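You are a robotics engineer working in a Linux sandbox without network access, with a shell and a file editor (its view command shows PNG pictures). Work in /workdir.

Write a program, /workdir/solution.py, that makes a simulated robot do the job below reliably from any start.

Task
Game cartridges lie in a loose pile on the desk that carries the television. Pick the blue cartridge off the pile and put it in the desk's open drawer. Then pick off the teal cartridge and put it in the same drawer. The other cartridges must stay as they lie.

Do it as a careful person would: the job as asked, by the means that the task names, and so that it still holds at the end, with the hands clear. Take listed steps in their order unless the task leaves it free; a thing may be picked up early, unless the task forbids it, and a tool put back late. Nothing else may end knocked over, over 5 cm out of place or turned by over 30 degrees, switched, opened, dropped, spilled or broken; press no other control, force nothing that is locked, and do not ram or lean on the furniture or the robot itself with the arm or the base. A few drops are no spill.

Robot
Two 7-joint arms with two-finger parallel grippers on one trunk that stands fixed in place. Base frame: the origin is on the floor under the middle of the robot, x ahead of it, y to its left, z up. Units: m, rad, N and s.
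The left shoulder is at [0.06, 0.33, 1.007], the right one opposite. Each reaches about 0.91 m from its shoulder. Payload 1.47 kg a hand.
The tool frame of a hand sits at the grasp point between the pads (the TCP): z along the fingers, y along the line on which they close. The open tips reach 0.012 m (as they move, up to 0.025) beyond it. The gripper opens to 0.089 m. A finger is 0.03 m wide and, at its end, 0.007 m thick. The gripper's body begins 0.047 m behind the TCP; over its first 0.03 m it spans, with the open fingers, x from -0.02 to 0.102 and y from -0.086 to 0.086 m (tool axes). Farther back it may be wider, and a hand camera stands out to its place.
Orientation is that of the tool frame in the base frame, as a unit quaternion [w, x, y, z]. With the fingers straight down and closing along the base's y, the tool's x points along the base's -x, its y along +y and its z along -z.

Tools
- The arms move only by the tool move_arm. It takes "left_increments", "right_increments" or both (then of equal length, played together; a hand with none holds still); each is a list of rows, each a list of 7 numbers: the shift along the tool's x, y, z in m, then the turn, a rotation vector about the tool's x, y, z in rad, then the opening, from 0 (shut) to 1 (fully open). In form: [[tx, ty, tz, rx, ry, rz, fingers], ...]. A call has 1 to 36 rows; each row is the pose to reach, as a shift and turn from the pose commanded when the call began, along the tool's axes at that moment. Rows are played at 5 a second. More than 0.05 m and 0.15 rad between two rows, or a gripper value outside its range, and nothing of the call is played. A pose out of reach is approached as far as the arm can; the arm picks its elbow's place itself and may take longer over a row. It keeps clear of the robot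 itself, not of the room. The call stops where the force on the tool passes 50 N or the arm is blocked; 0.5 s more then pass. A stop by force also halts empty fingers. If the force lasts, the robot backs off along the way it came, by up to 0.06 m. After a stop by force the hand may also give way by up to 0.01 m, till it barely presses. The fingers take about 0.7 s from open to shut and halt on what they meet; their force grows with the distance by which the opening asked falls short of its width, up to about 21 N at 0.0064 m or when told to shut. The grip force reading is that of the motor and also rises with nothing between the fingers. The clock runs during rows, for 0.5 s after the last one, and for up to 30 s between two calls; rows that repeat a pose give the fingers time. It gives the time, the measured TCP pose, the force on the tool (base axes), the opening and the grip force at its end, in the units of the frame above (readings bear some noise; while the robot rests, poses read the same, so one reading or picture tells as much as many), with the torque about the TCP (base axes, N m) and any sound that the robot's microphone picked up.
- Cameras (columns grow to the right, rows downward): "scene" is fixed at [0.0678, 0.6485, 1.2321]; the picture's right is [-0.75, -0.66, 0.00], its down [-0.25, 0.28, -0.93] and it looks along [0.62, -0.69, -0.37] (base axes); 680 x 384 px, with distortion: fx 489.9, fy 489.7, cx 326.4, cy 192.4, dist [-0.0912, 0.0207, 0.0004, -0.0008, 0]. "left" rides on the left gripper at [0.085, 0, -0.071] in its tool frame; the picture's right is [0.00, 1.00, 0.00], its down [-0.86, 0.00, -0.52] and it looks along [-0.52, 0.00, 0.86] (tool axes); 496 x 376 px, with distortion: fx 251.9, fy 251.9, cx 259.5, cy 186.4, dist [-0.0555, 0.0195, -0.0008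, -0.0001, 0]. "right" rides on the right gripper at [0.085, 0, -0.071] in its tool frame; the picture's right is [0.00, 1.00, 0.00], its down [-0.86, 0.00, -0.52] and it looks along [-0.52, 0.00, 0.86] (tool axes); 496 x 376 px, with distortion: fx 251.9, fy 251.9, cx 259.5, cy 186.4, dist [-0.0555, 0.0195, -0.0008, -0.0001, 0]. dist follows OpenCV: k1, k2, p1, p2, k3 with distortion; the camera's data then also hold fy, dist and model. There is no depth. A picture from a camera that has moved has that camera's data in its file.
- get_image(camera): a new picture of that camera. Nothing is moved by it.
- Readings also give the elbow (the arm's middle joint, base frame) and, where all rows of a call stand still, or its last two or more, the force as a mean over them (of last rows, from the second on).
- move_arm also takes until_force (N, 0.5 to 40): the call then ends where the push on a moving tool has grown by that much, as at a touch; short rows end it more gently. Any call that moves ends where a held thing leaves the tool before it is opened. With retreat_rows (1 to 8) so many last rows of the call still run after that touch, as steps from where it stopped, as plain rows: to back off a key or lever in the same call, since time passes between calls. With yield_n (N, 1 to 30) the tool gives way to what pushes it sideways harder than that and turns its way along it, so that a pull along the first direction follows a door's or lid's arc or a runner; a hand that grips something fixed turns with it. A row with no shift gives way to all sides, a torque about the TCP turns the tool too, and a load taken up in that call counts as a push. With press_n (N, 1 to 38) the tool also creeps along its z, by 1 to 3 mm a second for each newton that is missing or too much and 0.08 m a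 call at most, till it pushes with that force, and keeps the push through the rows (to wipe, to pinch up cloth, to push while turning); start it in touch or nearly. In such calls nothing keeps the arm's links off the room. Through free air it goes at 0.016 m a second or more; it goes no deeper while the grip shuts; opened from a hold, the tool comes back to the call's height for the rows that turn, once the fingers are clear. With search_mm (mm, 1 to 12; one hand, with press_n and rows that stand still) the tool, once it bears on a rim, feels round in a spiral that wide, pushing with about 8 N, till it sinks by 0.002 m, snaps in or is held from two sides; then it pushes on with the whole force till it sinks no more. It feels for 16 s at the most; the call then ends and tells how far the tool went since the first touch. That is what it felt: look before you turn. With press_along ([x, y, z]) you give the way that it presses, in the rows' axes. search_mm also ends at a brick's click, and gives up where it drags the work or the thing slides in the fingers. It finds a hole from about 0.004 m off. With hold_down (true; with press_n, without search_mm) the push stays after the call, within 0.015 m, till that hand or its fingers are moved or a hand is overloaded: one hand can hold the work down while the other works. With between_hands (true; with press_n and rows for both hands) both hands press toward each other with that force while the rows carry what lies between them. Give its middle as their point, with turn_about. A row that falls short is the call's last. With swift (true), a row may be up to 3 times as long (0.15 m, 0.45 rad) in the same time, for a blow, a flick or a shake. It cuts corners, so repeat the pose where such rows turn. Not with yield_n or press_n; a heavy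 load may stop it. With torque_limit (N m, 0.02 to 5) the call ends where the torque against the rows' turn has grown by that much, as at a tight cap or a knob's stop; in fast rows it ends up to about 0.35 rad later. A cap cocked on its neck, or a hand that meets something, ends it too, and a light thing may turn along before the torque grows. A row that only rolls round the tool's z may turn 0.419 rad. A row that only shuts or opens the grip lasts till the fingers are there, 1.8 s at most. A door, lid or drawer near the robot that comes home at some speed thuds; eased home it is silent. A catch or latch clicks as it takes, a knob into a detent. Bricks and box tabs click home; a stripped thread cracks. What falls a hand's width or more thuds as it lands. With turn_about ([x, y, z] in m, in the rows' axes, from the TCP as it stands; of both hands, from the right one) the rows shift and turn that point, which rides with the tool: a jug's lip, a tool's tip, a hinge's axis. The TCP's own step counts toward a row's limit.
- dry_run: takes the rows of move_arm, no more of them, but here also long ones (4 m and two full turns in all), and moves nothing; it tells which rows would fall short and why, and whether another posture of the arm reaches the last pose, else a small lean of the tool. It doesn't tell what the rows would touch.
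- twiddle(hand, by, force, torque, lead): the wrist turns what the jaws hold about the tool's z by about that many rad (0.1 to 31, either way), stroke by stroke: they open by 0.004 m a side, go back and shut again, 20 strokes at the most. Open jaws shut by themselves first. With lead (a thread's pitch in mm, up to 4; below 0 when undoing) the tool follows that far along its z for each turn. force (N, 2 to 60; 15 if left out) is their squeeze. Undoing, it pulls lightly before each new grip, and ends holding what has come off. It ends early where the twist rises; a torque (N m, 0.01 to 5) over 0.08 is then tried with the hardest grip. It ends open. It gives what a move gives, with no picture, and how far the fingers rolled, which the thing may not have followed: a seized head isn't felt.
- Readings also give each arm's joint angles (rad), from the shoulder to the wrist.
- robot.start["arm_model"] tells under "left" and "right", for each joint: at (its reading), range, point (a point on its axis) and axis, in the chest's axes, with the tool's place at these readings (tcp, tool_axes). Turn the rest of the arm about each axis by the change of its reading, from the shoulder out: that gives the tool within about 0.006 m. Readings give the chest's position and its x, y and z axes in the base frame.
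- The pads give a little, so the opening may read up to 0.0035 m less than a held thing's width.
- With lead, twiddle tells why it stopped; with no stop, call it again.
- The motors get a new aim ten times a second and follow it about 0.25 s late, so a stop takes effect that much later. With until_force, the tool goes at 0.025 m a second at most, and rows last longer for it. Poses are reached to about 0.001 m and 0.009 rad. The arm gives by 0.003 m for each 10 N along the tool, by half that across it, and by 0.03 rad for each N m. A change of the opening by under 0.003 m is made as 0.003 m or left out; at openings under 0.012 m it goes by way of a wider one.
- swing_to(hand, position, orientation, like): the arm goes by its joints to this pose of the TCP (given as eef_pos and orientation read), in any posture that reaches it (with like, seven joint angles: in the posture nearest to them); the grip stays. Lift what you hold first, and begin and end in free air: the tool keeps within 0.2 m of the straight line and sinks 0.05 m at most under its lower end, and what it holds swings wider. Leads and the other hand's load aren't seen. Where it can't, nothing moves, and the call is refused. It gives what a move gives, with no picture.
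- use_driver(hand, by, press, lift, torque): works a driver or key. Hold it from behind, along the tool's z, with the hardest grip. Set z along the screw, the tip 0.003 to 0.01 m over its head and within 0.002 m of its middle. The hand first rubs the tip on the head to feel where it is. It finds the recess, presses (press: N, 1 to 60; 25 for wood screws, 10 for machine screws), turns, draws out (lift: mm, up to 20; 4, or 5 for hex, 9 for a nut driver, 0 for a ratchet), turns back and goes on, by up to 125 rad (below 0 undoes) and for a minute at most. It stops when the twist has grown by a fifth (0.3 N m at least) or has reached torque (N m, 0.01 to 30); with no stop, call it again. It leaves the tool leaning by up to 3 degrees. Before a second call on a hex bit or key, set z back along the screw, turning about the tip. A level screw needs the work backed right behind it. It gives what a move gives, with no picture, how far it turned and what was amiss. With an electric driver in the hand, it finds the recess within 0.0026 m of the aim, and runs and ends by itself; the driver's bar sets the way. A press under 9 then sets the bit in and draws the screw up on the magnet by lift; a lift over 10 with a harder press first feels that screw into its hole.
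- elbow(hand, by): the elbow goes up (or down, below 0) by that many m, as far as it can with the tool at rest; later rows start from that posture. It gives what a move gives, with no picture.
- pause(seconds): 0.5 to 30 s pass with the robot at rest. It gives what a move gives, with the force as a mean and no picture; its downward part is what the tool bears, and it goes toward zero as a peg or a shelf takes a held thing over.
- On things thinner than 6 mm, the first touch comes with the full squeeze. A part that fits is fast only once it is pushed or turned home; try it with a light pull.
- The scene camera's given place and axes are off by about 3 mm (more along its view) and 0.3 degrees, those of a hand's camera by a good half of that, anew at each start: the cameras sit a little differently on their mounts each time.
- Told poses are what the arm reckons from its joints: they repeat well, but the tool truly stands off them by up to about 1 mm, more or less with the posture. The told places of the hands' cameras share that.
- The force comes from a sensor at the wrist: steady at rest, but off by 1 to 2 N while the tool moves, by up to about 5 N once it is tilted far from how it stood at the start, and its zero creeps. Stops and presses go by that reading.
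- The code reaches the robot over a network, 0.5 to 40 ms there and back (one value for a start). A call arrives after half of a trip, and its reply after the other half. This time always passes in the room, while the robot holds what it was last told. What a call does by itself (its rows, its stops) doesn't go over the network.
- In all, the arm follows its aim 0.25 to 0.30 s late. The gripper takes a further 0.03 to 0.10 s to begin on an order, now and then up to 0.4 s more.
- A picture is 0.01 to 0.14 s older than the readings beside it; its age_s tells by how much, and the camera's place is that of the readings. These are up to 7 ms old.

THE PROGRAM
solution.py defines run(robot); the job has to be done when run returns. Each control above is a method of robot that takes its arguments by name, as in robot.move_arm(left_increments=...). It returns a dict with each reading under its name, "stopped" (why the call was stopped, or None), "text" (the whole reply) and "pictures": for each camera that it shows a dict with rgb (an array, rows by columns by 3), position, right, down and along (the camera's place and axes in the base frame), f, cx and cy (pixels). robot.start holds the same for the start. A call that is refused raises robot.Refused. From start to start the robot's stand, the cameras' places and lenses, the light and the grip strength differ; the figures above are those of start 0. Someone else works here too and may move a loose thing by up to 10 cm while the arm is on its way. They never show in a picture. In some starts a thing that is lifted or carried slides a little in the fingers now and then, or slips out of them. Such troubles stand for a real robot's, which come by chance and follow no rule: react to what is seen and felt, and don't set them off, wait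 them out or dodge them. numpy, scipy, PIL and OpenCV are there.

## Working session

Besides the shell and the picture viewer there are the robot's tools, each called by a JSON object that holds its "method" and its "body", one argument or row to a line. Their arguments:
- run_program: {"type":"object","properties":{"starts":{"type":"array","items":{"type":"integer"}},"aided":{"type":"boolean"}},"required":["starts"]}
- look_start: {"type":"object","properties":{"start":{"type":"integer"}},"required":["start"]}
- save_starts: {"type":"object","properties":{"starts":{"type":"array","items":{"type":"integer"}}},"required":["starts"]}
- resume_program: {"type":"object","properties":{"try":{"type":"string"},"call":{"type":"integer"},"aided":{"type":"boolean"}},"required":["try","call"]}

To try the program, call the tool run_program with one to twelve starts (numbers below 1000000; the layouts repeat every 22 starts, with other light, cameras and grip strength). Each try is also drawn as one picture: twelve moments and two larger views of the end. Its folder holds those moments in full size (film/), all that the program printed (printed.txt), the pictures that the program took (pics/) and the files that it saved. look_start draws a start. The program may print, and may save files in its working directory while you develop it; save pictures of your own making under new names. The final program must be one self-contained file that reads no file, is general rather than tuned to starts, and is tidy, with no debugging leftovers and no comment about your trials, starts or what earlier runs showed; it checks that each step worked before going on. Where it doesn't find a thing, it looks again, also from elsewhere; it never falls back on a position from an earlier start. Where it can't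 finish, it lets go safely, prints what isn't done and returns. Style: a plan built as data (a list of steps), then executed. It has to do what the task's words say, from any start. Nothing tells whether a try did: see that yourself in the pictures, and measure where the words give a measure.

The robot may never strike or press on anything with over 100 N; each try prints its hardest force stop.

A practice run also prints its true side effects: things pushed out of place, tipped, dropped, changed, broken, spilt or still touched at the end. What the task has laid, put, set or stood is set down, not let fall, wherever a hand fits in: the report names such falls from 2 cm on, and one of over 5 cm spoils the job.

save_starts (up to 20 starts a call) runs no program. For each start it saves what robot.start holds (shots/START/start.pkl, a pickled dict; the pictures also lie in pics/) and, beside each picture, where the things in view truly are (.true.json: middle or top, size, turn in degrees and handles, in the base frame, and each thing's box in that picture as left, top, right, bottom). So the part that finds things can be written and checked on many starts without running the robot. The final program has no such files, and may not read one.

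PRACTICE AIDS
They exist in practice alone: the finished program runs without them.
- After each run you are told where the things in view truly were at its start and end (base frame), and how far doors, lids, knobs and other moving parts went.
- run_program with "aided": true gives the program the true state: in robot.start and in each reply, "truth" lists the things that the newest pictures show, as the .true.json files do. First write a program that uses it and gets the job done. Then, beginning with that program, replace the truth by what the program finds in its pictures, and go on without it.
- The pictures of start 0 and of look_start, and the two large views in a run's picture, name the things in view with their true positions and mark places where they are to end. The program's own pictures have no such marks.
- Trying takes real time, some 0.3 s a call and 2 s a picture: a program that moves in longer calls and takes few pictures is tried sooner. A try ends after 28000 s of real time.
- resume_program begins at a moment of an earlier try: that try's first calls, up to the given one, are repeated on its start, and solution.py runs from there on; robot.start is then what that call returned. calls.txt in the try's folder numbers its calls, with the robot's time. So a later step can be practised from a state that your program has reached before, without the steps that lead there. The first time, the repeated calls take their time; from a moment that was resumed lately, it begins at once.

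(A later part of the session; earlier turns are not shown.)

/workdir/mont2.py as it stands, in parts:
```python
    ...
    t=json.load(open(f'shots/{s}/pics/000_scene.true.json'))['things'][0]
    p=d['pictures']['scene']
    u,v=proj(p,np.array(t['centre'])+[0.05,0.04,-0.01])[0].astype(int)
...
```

View /workdir/view/zoom.png

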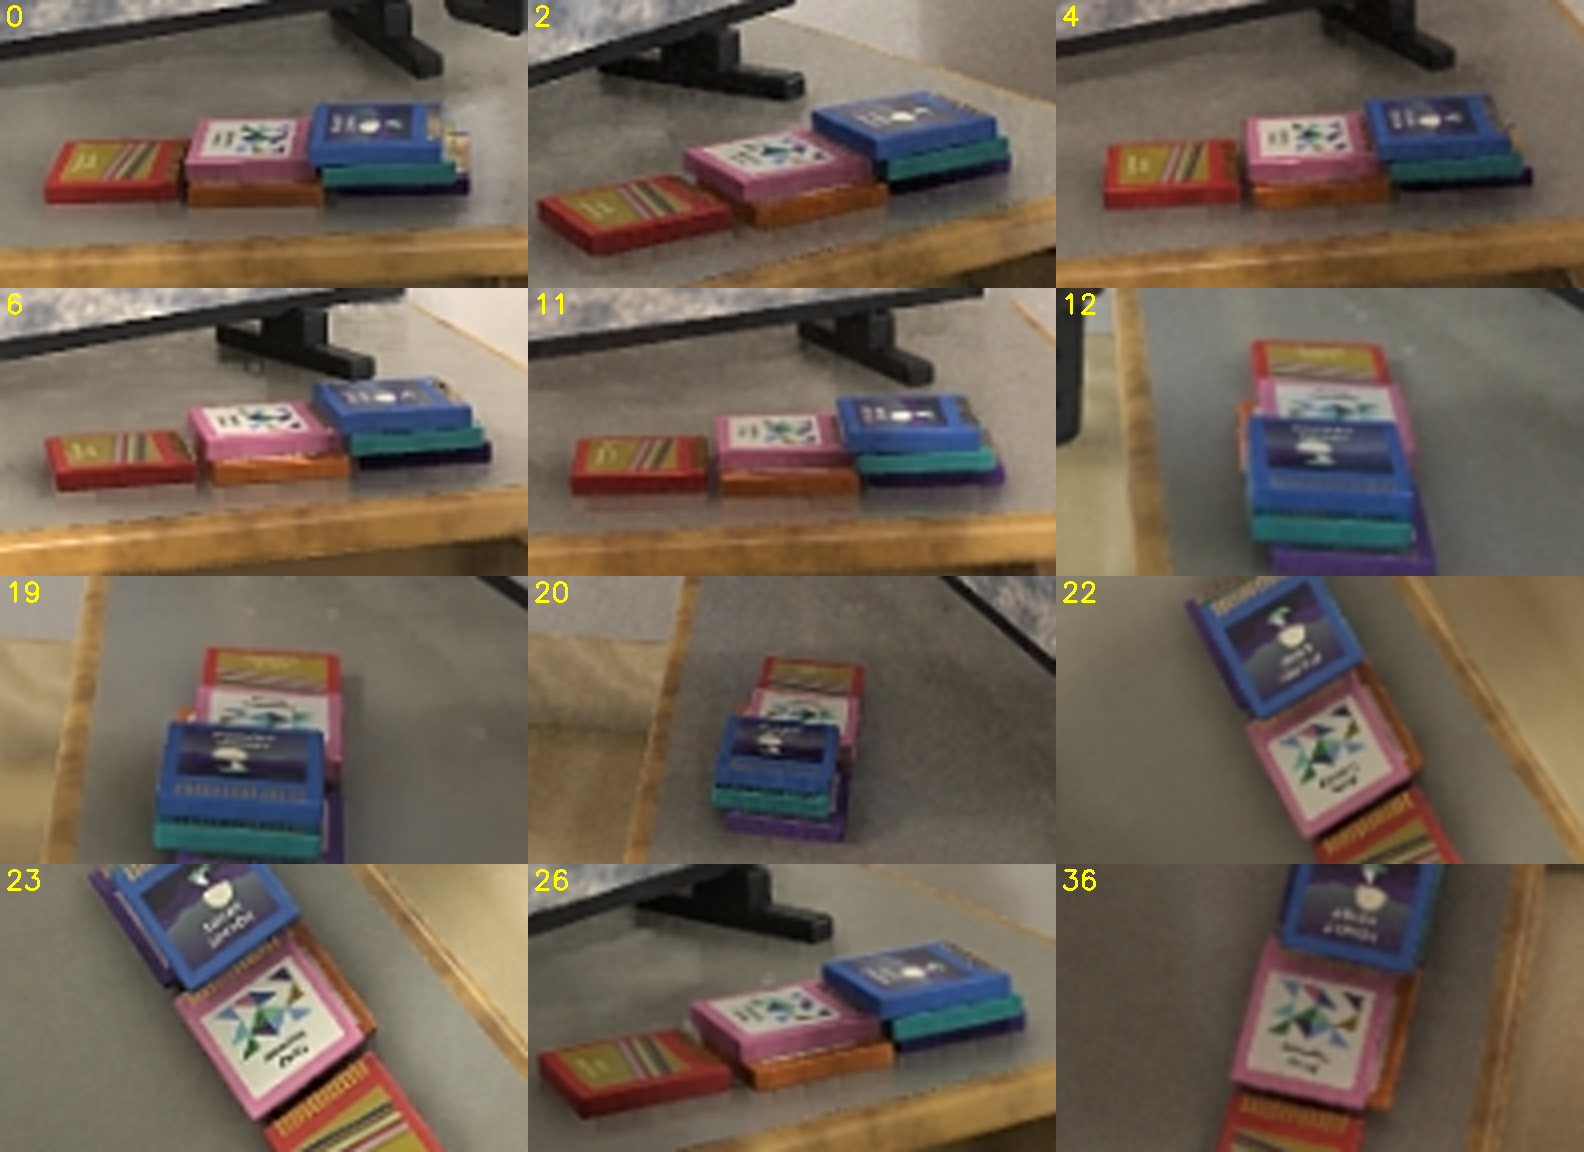

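View /workdir/view/scene3.png

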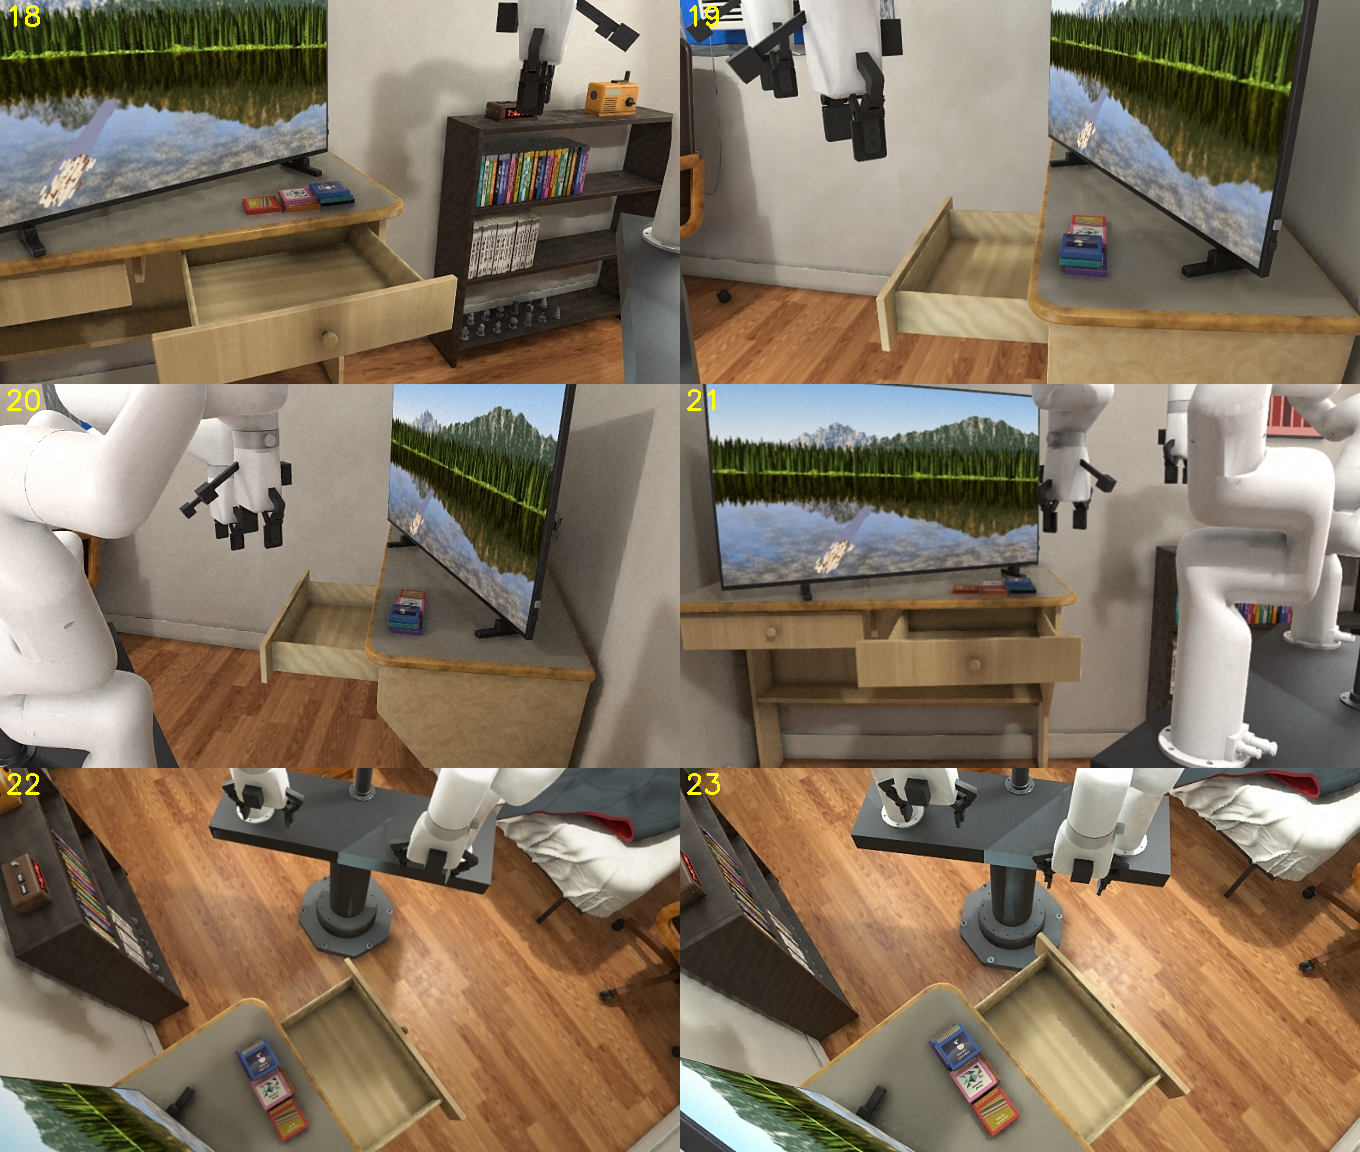

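```bash
cd /workdir; cat > util.py <<'E'
import pickle,numpy as np,cv2,json
def proj(p,X):
    X=np.atleast_2d(X)-p['position']
    c=np.stack([X@p['right'],X@p['down'],X@p['along']],1)
    x,y=c[:,0]/c[:,2],c[:,1]/c[:,2]
    k1,k2,p1,p2,k3=p['dist']; r=x*x+y*y
    g=1+k1*r+k2*r*r+k3*r**3
    return np.stack([p['f']*(x*g+2*p1*x*y+p2*(r+2*x*x))+p['cx'],p['fy']*(y*g+p1*(r+2*y*y)+2*p2*x*y)+p['cy']],1)
def load(s):
    d=pickle.load(open(f'shots/{s}/start.pkl','rb'))
    return d,json.load(open(f'shots/{s}/pics/000_scene.true.json'))['things']
def rect(p,o,u,v,ur,vr,res):
    a=np.arange(ur[0],ur[1],res);b=np.arange(vr[0],vr[1],res)
    A,B=np.meshgrid(a,b)
    X=o+A[...,None]*u+B[...,None]*v
    m=proj(p,X.reshape(-1,3)).reshape(*A.shape,2).astype(np.float32)
    return cv2.remap(p['rgb'],m[...,0],m[...,1],cv2.INTER_CUBIC)
E
cat > r1.py <<'E'
from util import *
ims=[]
for s in [23,36]:
    d,t=load(s)
    o=np.array(t[1]['top']);a=np.radians(48)
    u=np.array([np.cos(a),np.sin(a),0]);v=np.array([np.sin(a),-np.cos(a),0])
    row=[]
    for z in [0.678,0.76,0.8]:
        o[2]=z
        im=rect(d['pictures']['scene'],o,u,v,(-0.28,0.28),(-0.2,0.4),0.001)
        for x in range(-250,280,50):
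            cv2.line(im,(x+280,0),(x+280,8),(255,255,0),1);cv2.putText(im,str(x),(x+265,20),0,0.35,(255,255,0),1)
        for y in range(-150,400,50):
            cv2.line(im,(0,y+200),(8,y+200),(255,255,0),1);cv2.putText(im,str(y),(10,y+204),0,0.35,(255,255,0),1)
        cv2.rectangle(im,(100,70),(460,330),(0,255,0),1)
        row.append(im)
    ims.append(np.hstack(row))
cv2.imwrite('view/rect.png',np.vstack(ims)[...,::-1])
E
python3 r1.py
```

```text
(no output)
```

View /workdir/view/rect.png

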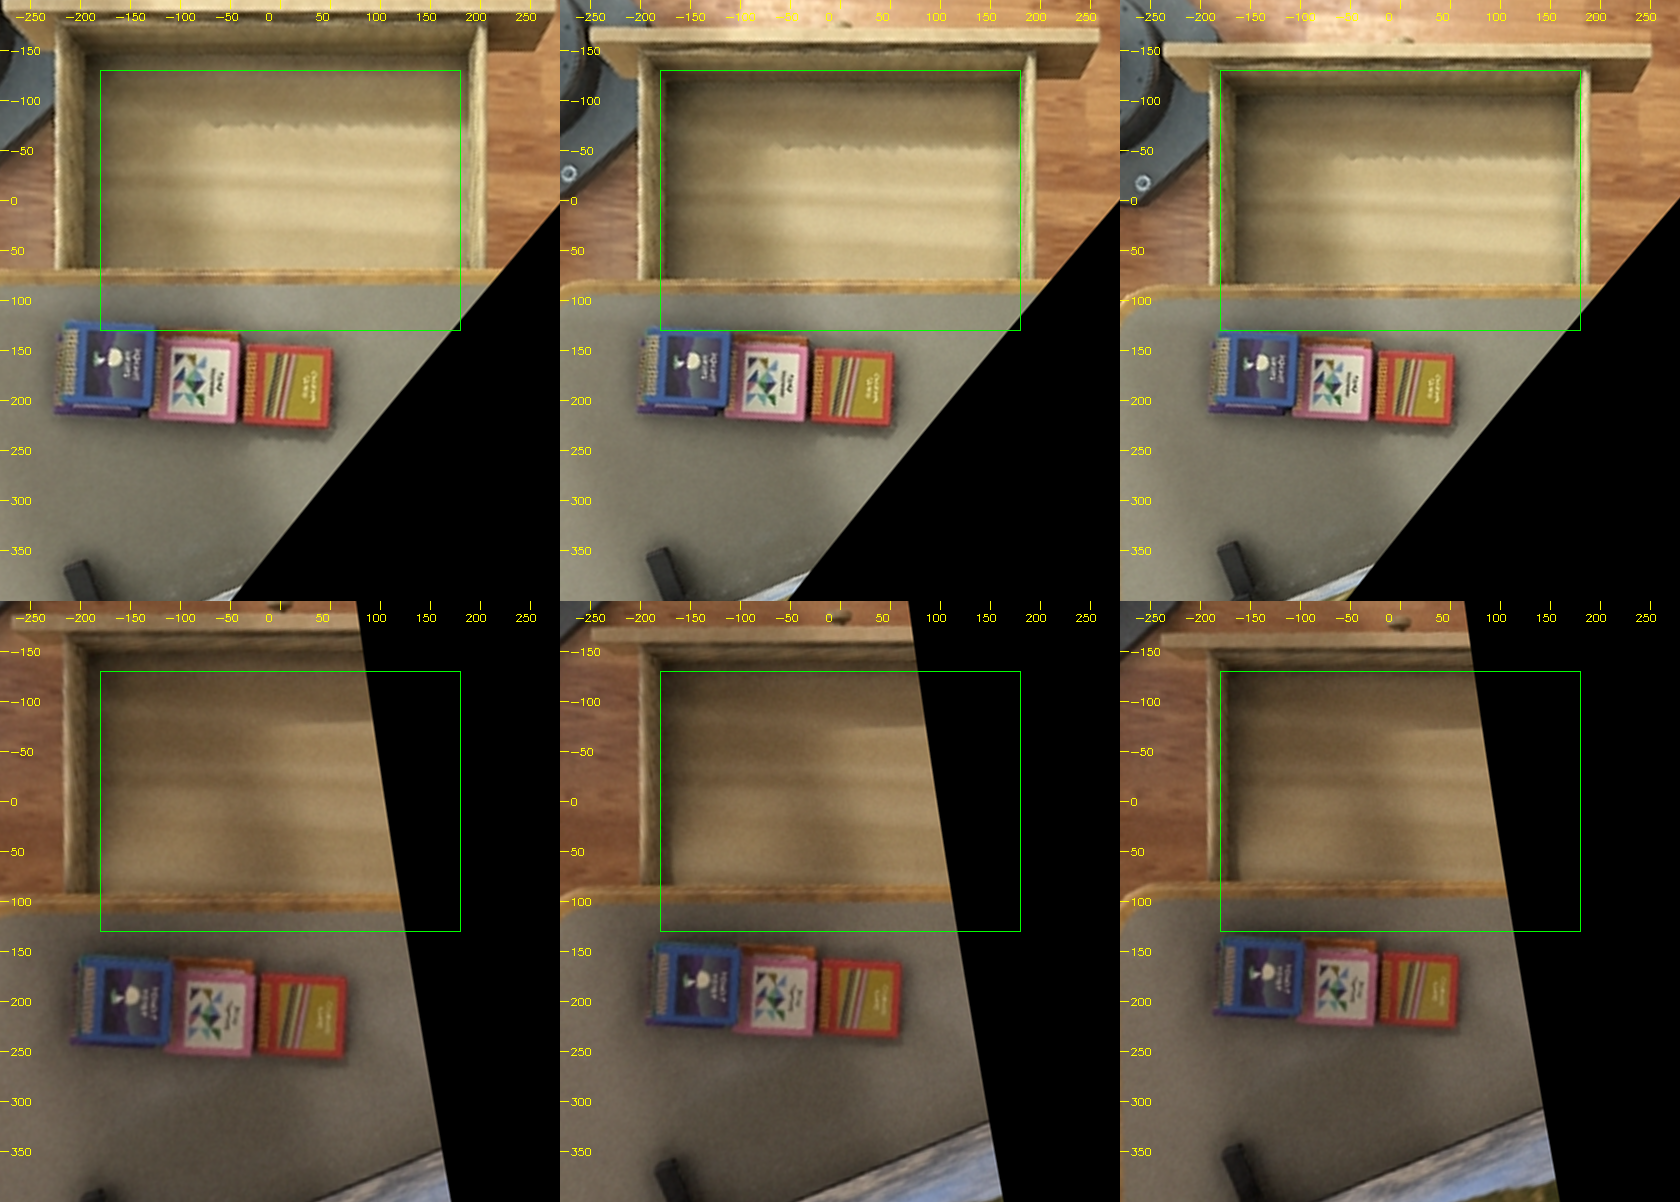

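```bash
cd /workdir; cat > kin.py <<'E'
from util import *
from scipy.spatial.transform import Rotation as Rot
from scipy.optimize import least_squares
class Arm:
    def __init__(s,d,hand):
        m=d['arm_model'][hand]; C=np.array(d['chest axes']).T; c=np.array(d['chest position'])
        s.at=np.array(m['at']); s.rng=np.array(m['range'])
        s.pt=np.array(m['point'])@C.T+c; s.ax=np.array(m['axis'])@C.T; s.ax/=np.linalg.norm(s.ax,axis=1)[:,None]
        s.tcp=C@np.array(m['tcp'])+c; s.R=C@np.array(m['tool_axes']).T
    def fk(s,q,pts=False):
        R=np.eye(3);t=np.zeros(3);P=[]
        for i in range(7):
            P.append(R@s.pt[i]+t)
            Q=Rot.from_rotvec(s.ax[i]*(q[i]-s.at[i])).as_matrix()
            t=t+R@(s.pt[i]-Q@s.pt[i]);R=R@Q
        if pts: return np.array(P+[R@s.tcp+t])
        return R@s.tcp+t,R@s.R
    def ik(s,p,R,q0=None):
        q0=s.at if q0 is None else q0
        def f(q):
            a,B=s.fk(q)
            return np.r_[a-p,0.2*Rot.from_matrix(B@R.T).as_rotvec(),0.0005*(q-q0)]
        r=least_squares(f,np.clip(q0,s.rng[:,0]+.03,s.rng[:,1]-.03),bounds=(s.rng[:,0]+.02,s.rng[:,1]-.02))
        return r.x,np.linalg.norm(r.fun[:6])
def ori(head,tilt,up=True):
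    h=np.array([np.cos(head),np.sin(head),0])
    z=np.sin(tilt)*h+[0,0,-np.cos(tilt)]
    x=np.cos(tilt)*h+[0,0,np.sin(tilt)]
    if not up:x=-x
    return np.stack([x,np.cross(z,x),z],1)
if __name__=='__main__':
    d,t=load(0);A=Arm(d,'right')
    P=A.pt
    print(np.linalg.norm(P[3]-P[1]),np.linalg.norm(P[4]-P[3]), A.R.T@(P[4]-A.tcp))
    L=np.linalg.norm(P[3]-P[1])+np.linalg.norm(P[4]-P[3]); w=A.R.T@(P[4]-A.tcp); back=-w[2]; off=np.hypot(w[0],w[1])
    def margin(p,R,sh):
        c=p-back*R[:,2]-sh; al=c@R[:,2]; pe=np.linalg.norm(c-al*R[:,2])
        return L-np.hypot(al,abs(pe-off))
    for s in [0,1,2]:
        d,t=load(s); b=np.array(t[0]['centre']); o=np.array(t[1]['top'])
        a=np.radians(48);u=np.array([np.cos(a),np.sin(a),0]);v=np.array([np.sin(a),-np.cos(a),0])
        print('start',s,'pick',[(tl,round(margin(b+[0,0,0.015],ori(np.radians(45),np.radians(tl)),P[0]),3)) for tl in range(0,70,10)])
        for hd in [48,38]:
          for uu in [-0.12,-0.08,-0.04,0,0.04]:
            print('  place',hd,uu,[(tl,round(float(margin(o+uu*u-0.03*v+[0,0,0.02],ori(np.radians(hd),np.radians(tl)),P[0])),3)) for tl in range(0,70,10)])
        print('  left',[(tl,round(float(margin(o-0.03*v+[0,0,0.02],ori(np.radians(-20),np.radians(tl)),np.array([.06,.33,1.007]))),3)) for tl in range(0,70,10)])
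E
python3 kin.py | sed 's/np.float64//g'
```

```text
0.29764564502105517 0.3511684068933309 [ 0.05748397 -0.04967542 -0.24683883]
start 0 pick [(0, (-0.11)), (10, (-0.071)), (20, (-0.035)), (30, (-0.004)), (40, (0.022)), (50, (0.04)), (60, (0.052))]
  place 48 -0.12 [(0, -0.043), (10, -0.005), (20, 0.028), (30, 0.054), (40, 0.072), (50, 0.081), (60, 0.082)]
  place 48 -0.08 [(0, -0.082), (10, -0.043), (20, -0.01), (30, 0.017), (40, 0.035), (50, 0.044), (60, 0.046)]
  place 48 -0.04 [(0, -0.12), (10, -0.081), (20, -0.048), (30, -0.021), (40, -0.002), (50, 0.008), (60, 0.01)]
  place 48 0 [(0, -0.159), (10, -0.12), (20, -0.086), (30, -0.059), (40, -0.039), (50, -0.029), (60, -0.027)]
  place 48 0.04 [(0, -0.198), (10, -0.159), (20, -0.125), (30, -0.097), (40, -0.077), (50, -0.066), (60, -0.064)]
  place 38 -0.12 [(0, -0.043), (10, -0.003), (20, 0.031), (30, 0.057), (40, 0.075), (50, 0.082), (60, 0.078)]
  place 38 -0.08 [(0, -0.082), (10, -0.042), (20, -0.007), (30, 0.02), (40, 0.038), (50, 0.046), (60, 0.043)]
  place 38 -0.04 [(0, -0.12), (10, -0.08), (20, -0.046), (30, -0.018), (40, 0.001), (50, 0.009), (60, 0.007)]
  place 38 0 [(0, -0.159), (10, -0.119), (20, -0.084), (30, -0.056), (40, -0.037), (50, -0.028), (60, -0.029)]
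  place 38 0.04 [(0, -0.198), (10, -0.158), (20, -0.123), (30, -0.095), (40, -0.075), (50, -0.065), (60, -0.065)]
  left [(0, -0.016), (10, 0.023), (20, 0.057), (30, 0.083), (40, 0.1), (50, 0.107), (60, 0.104)]
start 1 pick [(0, (-0.025)), (10, (0.015)), (20, (0.053)), (30, (0.086)), (40, (0.112)), (50, (0.13)), (60, (0.14))]
  place 48 -0.12 [(0, 0.02), (10, 0.06), (20, 0.093), (30, 0.119), (40, 0.135), (50, 0.141), (60, 0.137)]
  place 48 -0.08 [(0, -0.019), (10, 0.02), (20, 0.054), (30, 0.08), (40, 0.098), (50, 0.104), (60, 0.101)]
  place 48 -0.04 [(0, -0.059), (10, -0.019), (20, 0.015), (30, 0.042), (40, 0.06), (50, 0.067), (60, 0.065)]
  place 48 0 [(0, -0.098), (10, -0.059), (20, -0.024), (30, 0.003), (40, 0.022), (50, 0.03), (60, 0.028)]
  place 48 0.04 [(0, -0.138), (10, -0.098), (20, -0.063), (30, -0.036), (40, -0.017), (50, -0.008), (60, -0.008)]
  place 38 -0.12 [(0, 0.02), (10, 0.06), (20, 0.094), (30, 0.12), (40, 0.136), (50, 0.141), (60, 0.134)]
  place 38 -0.08 [(0, -0.019), (10, 0.021), (20, 0.055), (30, 0.081), (40, 0.098), (50, 0.104), (60, 0.099)]
  place 38 -0.04 [(0, -0.059), (10, -0.019), (20, 0.015), (30, 0.042), (40, 0.06), (50, 0.067), (60, 0.064)]
  place 38 0 [(0, -0.098), (10, -0.058), (20, -0.024), (30, 0.004), (40, 0.022), (50, 0.03), (60, 0.028)]
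  place 38 0.04 [(0, -0.138), (10, -0.098), (20, -0.063), (30, -0.035), (40, -0.016), (50, -0.007), (60, -0.009)]
  left [(0, 0.094), (10, 0.133), (20, 0.166), (30, 0.19), (40, 0.205), (50, 0.208), (60, 0.204)]
start 2 pick [(0, (-0.044)), (10, (-0.004)), (20, (0.032)), (30, (0.064)), (40, (0.09)), (50, (0.108)), (60, (0.119))]
  place 48 -0.12 [(0, 0.015), (10, 0.053), (20, 0.086), (30, 0.112), (40, 0.129), (50, 0.135), (60, 0.134)]
  place 48 -0.08 [(0, -0.024), (10, 0.014), (20, 0.048), (30, 0.074), (40, 0.091), (50, 0.099), (60, 0.098)]
  place 48 -0.04 [(0, -0.064), (10, -0.024), (20, 0.009), (30, 0.036), (40, 0.054), (50, 0.062), (60, 0.062)]
  place 48 0 [(0, -0.103), (10, -0.063), (20, -0.029), (30, -0.002), (40, 0.016), (50, 0.025), (60, 0.025)]
  place 48 0.04 [(0, -0.142), (10, -0.103), (20, -0.068), (30, -0.041), (40, -0.022), (50, -0.012), (60, -0.012)]
  place 38 -0.12 [(0, 0.015), (10, 0.054), (20, 0.088), (30, 0.114), (40, 0.13), (50, 0.135), (60, 0.129)]
  place 38 -0.08 [(0, -0.024), (10, 0.015), (20, 0.049), (30, 0.076), (40, 0.093), (50, 0.099), (60, 0.094)]
  place 38 -0.04 [(0, -0.064), (10, -0.024), (20, 0.011), (30, 0.038), (40, 0.056), (50, 0.063), (60, 0.059)]
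  place 38 0 [(0, -0.103), (10, -0.063), (20, -0.028), (30, -0.001), (40, 0.018), (50, 0.026), (60, 0.023)]
  place 38 0.04 [(0, -0.142), (10, -0.102), (20, -0.067), (30, -0.039), (40, -0.02), (50, -0.011), (60, -0.013)]
  left [(0, 0.053), (10, 0.092), (20, 0.125), (30, 0.151), (40, 0.166), (50, 0.171), (60, 0.166)]
```

```bash
cd /workdir; cat > base_explore.py <<'E'
import numpy as np, pickle, cv2
from scipy.spatial.transform import Rotation as Rot
def ori(head,tilt,up=True):
    h=np.array([np.cos(head),np.sin(head),0])
    z=np.sin(tilt)*h+[0,0,-np.cos(tilt)]
    x=np.cos(tilt)*h+[0,0,np.sin(tilt)]
    if not up:x=-x
    return np.stack([x,np.cross(z,x),z],1)
class R:
    def __init__(s,robot):
        s.r=robot;s.st=dict(robot.start);s.op={'left':1.,'right':1.};s.log=[]
    def pose(s,h):
        q=s.st[h+'_orientation'];return np.array(s.st[h+'_eef_pos']),Rot.from_quat([*q[1:],q[0]]).as_matrix()
    def take(s,o):
        s.st.update(o);return o
    def go(s,h,p,Rm=None,op=None,step=0.04,turn=0.12,hold=0,**kw):
        p0,R0=s.pose(h);Rm=R0 if Rm is None else Rm
        if op is not None:s.op[h]=op
        d=R0.T@(np.array(p)-p0);w=Rot.from_matrix(R0.T@Rm).as_rotvec()
        n=int(max(1,np.ceil(np.linalg.norm(d)/step),np.ceil(np.linalg.norm(w)/turn)))
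        n=min(n,36-hold)
        rows=[[*(d*k/n),*(w*k/n),s.op[h]] for k in range(1,n+1)];rows+=[rows[-1]]*hold
        o=s.take(s.r.move_arm(**{h+'_increments':[[float(x) for x in r] for r in rows]},**kw))
        p1,R1=s.pose(h)
        print('go',h,np.round(p,4),'err',np.round(1000*(p1-p),1),round(Rot.from_matrix(R1.T@Rm).magnitude(),4),'F',o.get(h+'_wrist_force'),'op',o.get(h+'_opening'),o.get(h+'_grasp_force'),'stop',o['stopped'],'t',o['time_s'],list(o.get('pictures',{})))
        return o
    def pic(s,c,tag):
        o=s.r.get_image(camera=c)
        s.log.append(dict(tag=tag,cam=c,pic=o['pictures'][c],truth=o.get('truth'),st={k:v for k,v in s.st.items() if k not in('pictures','truth')}))
        return o
    def save(s):
        pickle.dump(s.log,open('log.pkl','wb'))
E
cat base_explore.py > solution.py; cat >> solution.py <<'E'
def run(robot):
    r=R(robot);T=robot.start['truth']
    print(T)
    T=T['things'] if isinstance(T,dict) else T
    b=np.array(T[0]['centre']);o=np.array([t for t in T if 'top' in t][0]['top'])
    a=np.radians(48);u=np.array([np.cos(a),np.sin(a),0]);v=np.array([np.sin(a),-np.cos(a),0]);Z=np.array([0,0,1.])
    hd=np.radians(45);h=np.array([np.cos(hd),np.sin(hd),0]);y=np.array([h[1],-h[0],0])
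    Rg=ori(hd,np.radians(38))
    x=r.go('right',b-0.12*h+0.18*Z,Rg);print(x['text']);print(x.keys())
    x=r.pic('right','far');print(x['text']);print(x.keys());r.pic('scene','far')
    r.go('right',o-0.15*u-0.03*v+0.28*Z,Rg);r.pic('right','drawer1')
    r.go('right',o-0.04*u-0.03*v+0.28*Z,Rg);r.pic('right','drawer2')
    r.go('right',b-0.02*h+0.09*Z-0.04*y,Rg);r.pic('right','near1')
    r.go('right',b-0.02*h+0.09*Z+0.04*y,Rg);r.pic('right','near2')
    r.go('right',b+0.06*Z,Rg,op=0.5);r.pic('right','near3')
    x=r.go('right',b+0.02*Z,Rg,step=0.002,until_force=2.0);print(x['text'])
    r.pic('scene','touch')
    x=r.take(robot.pause(seconds=1));print(x['text'])
    r.go('right',b+0.06*Z,Rg);r.go('right',b+0.06*Z,Rg,op=1,hold=3)
    r.pic('right','near4')
    r.go('right',b+0.0195*Z,Rg,step=0.005,until_force=4.0);r.pic('right','at')
    x=r.go('right',b+0.0195*Z,Rg,op=0.65,hold=4);print(x['text']);r.pic('right','shut');r.pic('scene','shut')
    r.go('right',b+0.06*Z,Rg,step=0.01);r.pic('right','lift');r.pic('scene','lift')
    pl=o-0.06*u-0.03*v;Rp=ori(a,np.radians(38))
    r.go('right',np.r_[pl[:2],b[2]+0.06],Rp,step=0.03);r.pic('right','over')
    r.go('right',pl+0.06*Z,Rp,step=0.01,until_force=6.0);r.pic('right','in');r.pic('scene','in')
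    x=r.go('right',pl+0.015*Z,Rp,step=0.003,until_force=2.0);print(x['text']);r.pic('scene','down')
    p,_=r.pose('right')
    r.go('right',p,None,op=0.92,hold=4)
    r.go('right',p+0.2*Z,None,step=0.02);r.pic('right','after');r.pic('scene','after')
    b2=b+[-0.0045,-0.0045,-0.012]
    r.go('right',b2-0.02*h+0.09*Z-0.04*y,Rg,op=1);r.pic('right','teal1')
    r.go('right',b2-0.02*h+0.09*Z+0.04*y,Rg);r.pic('right','teal2')
    r.save()
E
```

```text
(no output)
```

{"method": "run_program", "body": {
  "starts": [0],
  "aided": true
}}

```text
start 0: the program ran to its end; ended at 45 s after 42 calls; force stops 0; side effects: none; picture: runs/003_start0/film.png
truly, at the start (base frame, m): game cartridge middle [0.843, -0.055, 0.83], turned -45.0 degrees; near maple desk drawer compartment top [0.804, 0.156, 0.678], turned -132.0 degrees; game cartridge middle [0.838, -0.06, 0.818], turned -45.0 degrees; game cartridge middle [0.9, -0.012, 0.818], turned -45.0 degrees
truly, at the end (base frame, m): game cartridge middle [0.742, 0.132, 0.684], turned -42.0 degrees; near maple desk drawer compartment top [0.804, 0.156, 0.678], turned -132.0 degrees; game cartridge middle [0.838, -0.06, 0.818], turned -45.0 degrees; game cartridge middle [0.9, -0.012, 0.818], turned -45.0 degrees; game cartridge middle [0.84, -0.073, 0.806], turned -45.0 degrees; game cartridge middle [0.891, -0.007, 0.806], turned -45.0 degrees; game cartridge middle [0.956, 0.044, 0.806], turned -45.0 degrees; near maple desk drawer middle [0.783, 0.178, 0.699], slid to 0.28 (shut 0.0, open 0.28); television middle [1.15, 0.144, 1.097], turned -110.0 degrees
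truly, parts that move: near maple desk drawer slides from 0 (shut) to 280 (open) mm: 280 at the start, 280 to 280 on the way, 280 at the end
ht_orientation: [-0.126, 0.873, 0.364, 0.299]
right_wrist_force: [0.2, 0.1, 1.9]
right_mean force: [0.24, -0.08, 1.35]
right_wrist_torque: [0.07, 0.03, 0.06]
right_opening: 0.07
right_grasp_force: 21.0
right_joint angles: [0.454, 1.194, -0.419, 0.789, 0.993, 0.752, -0.984]
right_elbow: [0.33, -0.2222, 1.07]
right joints allow a turn about the tool's z of: [4.014, -2.094]
chest position: [-0.0, -0.0, 1.007]
chest axes: [[1.0, 0.0, 0.0], [0.0, 1.0, 0.0], [0.0, 0.0, 1.0]]
go right [ 0.843 -0.055  0.89 ] err [-0.7  0.  -1.2] 0.0074 F [-0.1, -0.6, -0.2] op 0.07 20.7 stop None t 24.3 []
go right [0.7416 0.1315 0.89  ] err [-0.4  0.3  1.4] 0.0037 F [-0.5, -0.4, -0.5] op 0.07 20.9 stop None t 26.7 []
go right [0.7416 0.1315 0.738 ] err [-0.1 -0.1 -0.2] 0.002 F [-0.4, -0.6, -0.5] op 0.07 21.4 stop None t 33.3 []
go right [0.7416 0.1315 0.693 ] err [ 0.2  0.5 18.5] 0.0035 F [0.1, -0.5, 1.1] op 0.07 20.9 stop stopped in row 11 (right hand): the force on the tool changed by as much as was asked; the commanded pose now lies on the row's line, as far along as the tool got t 36.1 []
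time_s: 36.1
left_eef_pos: [0.4528, 0.2036, 1.0664]
left_orientation: [0.0, 0.003, 1.0, 0.0]
left_wrist_force: [0.1, -0.6, 0.1]
left_wrist_torque: [0.09, 0.0, 0.0]
left_opening: 0.0887
left_grasp_force: 0.0
left_joint angles: [1.299, -0.361, -0.827, 1.984, -0.267, 1.412, -2.599]
left_elbow: [0.0782, 0.4081, 1.294]
right_eef_pos: [0.7418, 0.132, 0.7115]
right_orientation: [-0.134, 0.864, 0.384, 0.298]
right_wrist_force: [0.1, -0.5, 1.1]
right_wrist_torque: [0.05, 0.04, 0.03]
right_opening: 0.07
right_grasp_force: 20.9
right_joint angles: [0.74, 1.422, -0.346, 0.773, 0.998, 0.433, -0.85]
right_elbow: [0.2921, -0.1429, 1.0009]
right joints allow a turn about the tool's z of: [3.84, -2.967]
chest position: [-0.0, -0.0, 1.007]
chest axes: [[1.0, 0.0, 0.0], [0.0, 1.0, 0.0], [0.0, 0.0, 1.0]]
stopped in row 11 (right hand): the force on the tool changed by as much as was asked; the commanded pose now lies on the row's line, as far along as the tool got
go right [0.7418 0.132  0.7115] err [0.  0.1 0. ] 0.0 F [0.0, -0.5, 0.3] op 0.0821 0.0 stop None t 37.8 []
go right [0.7418 0.132  0.9115] err [-0.4  0.2 -0.3] 0.0027 F [0.1, -0.5, -0.5] op 0.0821 0.2 stop None t 40.6 []
go right [ 0.7961 -0.0454  0.908 ] err [ 0.5  1.1 -0.7] 0.0049 F [-0.1, -0.5, 0.1] op 0.0887 0.0 stop None t 42.9 []
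go right [ 0.8526 -0.1019  0.908 ] err [ 0.4 -0.2  0.6] 0.0089 F [-0.3, -0.7, -0.1] op 0.0887 0.1 stop None t 44.8 []
```

```bash
cd /workdir; ls runs/003_start0 runs/003_start0/*/; grep -v "^left_\|^chest" runs/003_start0/printed.txt | cut -c1-330 | head -90
```

```text
runs/003_start0:
calls.txt
film
film.png
log.pkl
pics
printed.txt
solution.py

runs/003_start0/film/:
00_0s.png
01_5s.png
02_11s.png
03_15s.png
04_21s.png
05_23s.png
06_24s.png
07_33s.png
08_33s.png
09_36s.png
10_41s.png
11_45s.png

runs/003_start0/pics/:
000_left.json
000_left.png
000_right.json
000_right.png
000_scene.json
000_scene.png
002_right.json
002_right.png
003_scene.json
003_scene.png
005_right.json
005_right.png
007_right.json
007_right.png
009_right.json
009_right.png
012_right.json
012_right.png
014_right.json
014_right.png
016_scene.json
016_scene.png
020_right.json
020_right.png
023_right.json
023_right.png
025_right.json
025_right.png
026_scene.json
026_scene.png
028_right.json
028_right.png
029_scene.json
029_scene.png
031_right.json
031_right.png
034_right.json
034_right.png
035_scene.json
035_scene.png
037_scene.json
037_scene.png
040_right.json
040_right.png
041_scene.json
041_scene.png
043_right.json
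043_right.png
045_right.json
045_right.png
[{'name': 'game cartridge', 'centre': [0.843, -0.055, 0.83], 'size': [0.07, 0.012, 0.075], 'yaw': -45.0, 'tilt': 90, 'foot_top_z': [0.824, 0.836]}, {'name': 'near maple desk drawer compartment', 'top': [0.804, 0.156, 0.678], 'size': [0.36, 0.26], 'yaw': -132.0}, {'name': 'game cartridge', 'centre': [0.838, -0.06, 0.818], 'size':
go right [ 0.7581 -0.1399  1.01  ] err [-0.6  0.2 -0.6] 0.0046 F [-0.3, -0.4, -0.8] op 0.0887 0.1 stop None t 4.7 []
time_s: 4.7
right_eef_pos: [0.7575, -0.1397, 1.0094]
right_orientation: [-0.126, 0.874, 0.362, 0.299]
right_wrist_force: [-0.3, -0.4, -0.8]
right_wrist_torque: [0.1, -0.07, 0.03]
right_opening: 0.0887
right_grasp_force: 0.1
right_joint angles: [0.656, 0.592, -0.649, 1.429, 0.997, 0.862, -1.141]
right_elbow: [0.2359, -0.234, 1.2269]
right joints allow a turn about the tool's z of: [4.189, -1.92]
dict_keys(['stopped', 'text', 'time_s', 'left_eef_pos', 'left_orientation', 'left_wrist_force', 'left_wrist_torque', 'left_opening', 'left_grasp_force', 'left_joint angles', 'left_elbow', 'right_eef_pos', 'right_orientation', 'right_wrist_force', 'right_wrist_torque', 'right_opening', 'right_grasp_force', 'right_joint angles', '
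taken
dict_keys(['stopped', 'text', 'taken', 'truth', 'pictures'])
go right [0.6813 0.0646 0.958 ] err [ 0.9 -0.7 -0.4] 0.0078 F [-0.1, -0.6, 0.0] op 0.0887 0.1 stop None t 6.5 []
go right [0.7549 0.1463 0.958 ] err [-0.7  1.7 -0.3] 0.0093 F [-0.4, -0.7, -0.5] op 0.0887 0.1 stop None t 7.8 []
go right [ 0.8006 -0.0409  0.92  ] err [ 0.  -2.   0.9] 0.005 F [0.0, -1.2, 0.1] op 0.0887 0.1 stop None t 9.4 []
go right [ 0.8571 -0.0974  0.92  ] err [-0.8  2.1  0.5] 0.0066 F [-0.4, -0.6, 0.0] op 0.0887 0.2 stop None t 10.5 []
go right [ 0.843 -0.055  0.89 ] err [-0.1 -0.8 -0.3] 0.0055 F [0.1, -0.1, 0.2] op 0.0448 0.1 stop None t 11.5 []
go right [ 0.843 -0.055  0.85 ] err [ 0.9 -0.2 13.1] 0.0043 F [-0.1, -0.8, 0.5] op 0.0448 0.1 stop stopped in row 16 (right hand): the force on the tool changed by as much as was asked; the commanded pose now lies on the row's line, as far along as the tool got t 15.1 []
time_s: 15.1
right_eef_pos: [0.8439, -0.0552, 0.8631]
right_orientation: [-0.123, 0.873, 0.363, 0.3]
right_wrist_force: [-0.1, -0.8, 0.5]
right_wrist_torque: [0.13, 0.02, 0.07]
right_opening: 0.0448
right_grasp_force: 0.1
right_joint angles: [0.464, 1.182, -0.45, 0.784, 1.0, 0.773, -0.969]
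right_elbow: [0.329, -0.2211, 1.074]
right joints allow a turn about the tool's z of: [4.014, -2.094]
stopped in row 16 (right hand): the force on the tool changed by as much as was asked; the commanded pose now lies on the row's line, as far along as the tool got
time_s: 16.6
right_eef_pos: [0.844, -0.0552, 0.8631]
right_orientation: [-0.124, 0.873, 0.364, 0.3]
right_wrist_force: [-0.1, -0.7, 0.0]
right_mean force: [-0.26, -0.74, 0.16]
right_wrist_torque: [0.12, 0.01, 0.07]
right_opening: 0.0448
right_grasp_force: 0.6
right_joint angles: [0.464, 1.182, -0.45, 0.784, 1.0, 0.773, -0.969]
right_elbow: [0.329, -0.2211, 1.074]
go right [ 0.843 -0.055  0.89 ] err [-0.7  0.1  0.1] 0.0075 F [-0.1, -1.0, 0.4] op 0.0448 0.1 stop None t 17.5 []
go right [ 0.843 -0.055  0.89 ] err [-0.2 -0.3 -0.2] 0.0049 F [-0.4, -0.4, 0.3] op 0.0887 0.0 stop None t 18.9 []
go right [ 0.843  -0.055   0.8495] err [0.  0.5 0.2] 0.0049 F [0.2, -0.5, 0.1] op 0.0887 0.1 stop None t 21.2 []
go right [ 0.843  -0.055   0.8495] err [ 0.3 -0.8  0.3] 0.0064 F [0.2, 0.1, 1.9] op 0.07 21.0 stop None t 22.8 []
time_s: 22.8
right_eef_pos: [0.8433, -0.0558, 0.8498]
right_orientation: [-0.126, 0.873, 0.364, 0.299]
right_wrist_force: [0.2, 0.1, 1.9]
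right_mean force: [0.24, -0.08, 1.35]
right_wrist_torque: [0.07, 0.03, 0.06]
right_opening: 0.07
right_grasp_force: 21.0
right_joint angles: [0.454, 1.194, -0.419, 0.789, 0.993, 0.752, -0.984]
right_elbow: [0.33, -0.2222, 1.07]
right joints allow a turn about the tool's z of: [4.014, -2.094]
go right [ 0.843 -0.055  0.89 ] err [-0.7  0.  -1.2] 0.0074 F [-0.1, -0.6, -0.2] op 0.07 20.7 stop None t 24.3 []
go right [0.7416 0.1315 0.89  ] err [-0.4  0.3  1.4] 0.0037 F [-0.5, -0.4, -0.5] op 0.07 20.9 stop None t 26.7 []
go right [0.7416 0.1315 0.738 ] err [-0.1 -0.1 -0.2] 0.002 F [-0.4, -0.6, -0.5] op 0.07 21.4 stop None t 33.3 []
go right [0.7416 0.1315 0.693 ] err [ 0.2  0.5 18.5] 0.0035 F [0.1, -0.5, 1.1] op 0.07 20.9 stop stopped in row 11 (right hand): the force on the tool changed by as much as was asked; the commanded pose now lies on the row's line, as far along as the tool got t 36.1 []
time_s: 36.1
right_eef_pos: [0.7418, 0.132, 0.7115]
right_orientation: [-0.134, 0.864, 0.384, 0.298]
right_wrist_force: [0.1, -0.5, 1.1]
right_wrist_torque: [0.05, 0.04, 0.03]
right_opening: 0.07
right_grasp_force: 20.9
right_joint angles: [0.74, 1.422, -0.346, 0.773, 0.998, 0.433, -0.85]
right_elbow: [0.2921, -0.1429, 1.0009]
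right joints allow a turn about the tool's z of: [3.84, -2.967]
stopped in row 11 (right hand): the force on the tool changed by as much as was asked; the commanded pose now lies on the row's line, as far along as the tool got
go right [0.7418 0.132  0.7115] err [0.  0.1 0. ] 0.0 F [0.0, -0.5, 0.3] op 0.0821 0.0 stop None t 37.8 []
go right [0.7418 0.132  0.9115] err [-0.4  0.2 -0.3] 0.0027 F [0.1, -0.5, -0.5] op 0.0821 0.2 stop None t 40.6 []
go right [ 0.7961 -0.0454  0.908 ] err [ 0.5  1.1 -0.7] 0.0049 F [-0.1, -0.5, 0.1] op 0.0887 0.0 stop None t 42.9 []
go right [ 0.8526 -0.1019  0.908 ] err [ 0.4 -0.2  0.6] 0.0089 F [-0.3, -0.7, -0.1] op 0.0887 0.1 stop None t 44.8 []
```

View /workdir/runs/003_start0/film.png

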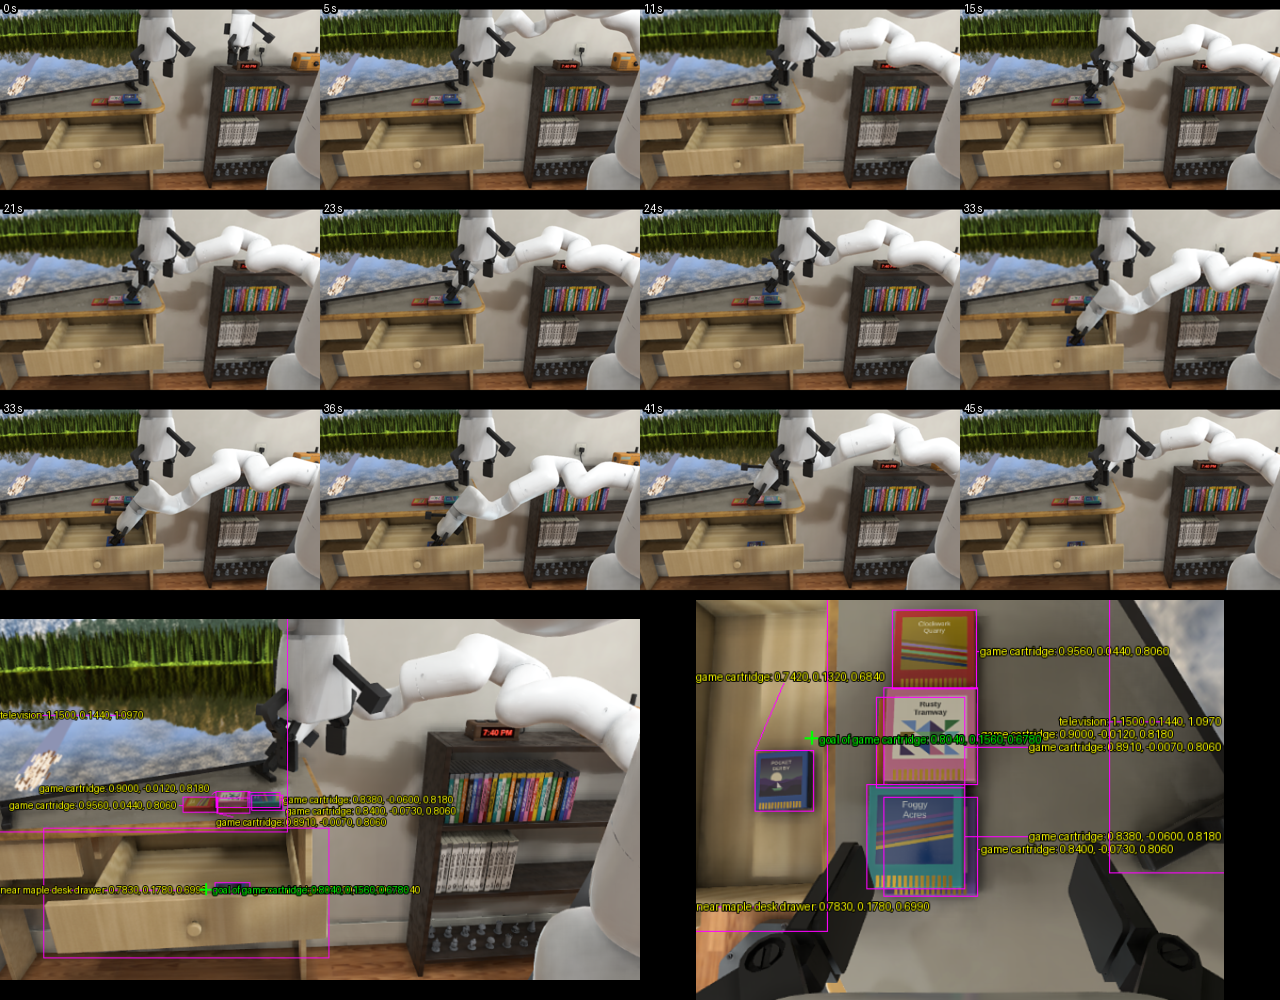

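```bash
cd /workdir; cat > show.py <<'E'
import sys,pickle,cv2,numpy as np
L=pickle.load(open(sys.argv[1]+'/log.pkl','rb'))
cam=sys.argv[2]; tags=sys.argv[3:] 
ims=[]
for e in L:
    if e['cam']==cam and (not tags or e['tag'] in tags):
        im=e['pic']['rgb'].copy();cv2.putText(im,e['tag'],(5,20),0,0.6,(255,255,0),2);ims.append(im)
n=3 if cam!='scene' else 2
while len(ims)%n: ims.append(ims[0]*0)
cv2.imwrite('view/show.png',np.vstack([np.hstack(ims[i:i+n]) for i in range(0,len(ims),n)])[...,::-1])
E
python3 show.py runs/003_start0 right far drawer1 drawer2 near1 near2 at shut lift over in after teal1; cp view/show.png view/a.png; python3 show.py runs/003_start0 scene touch shut in down
```

```text
(no output)
```

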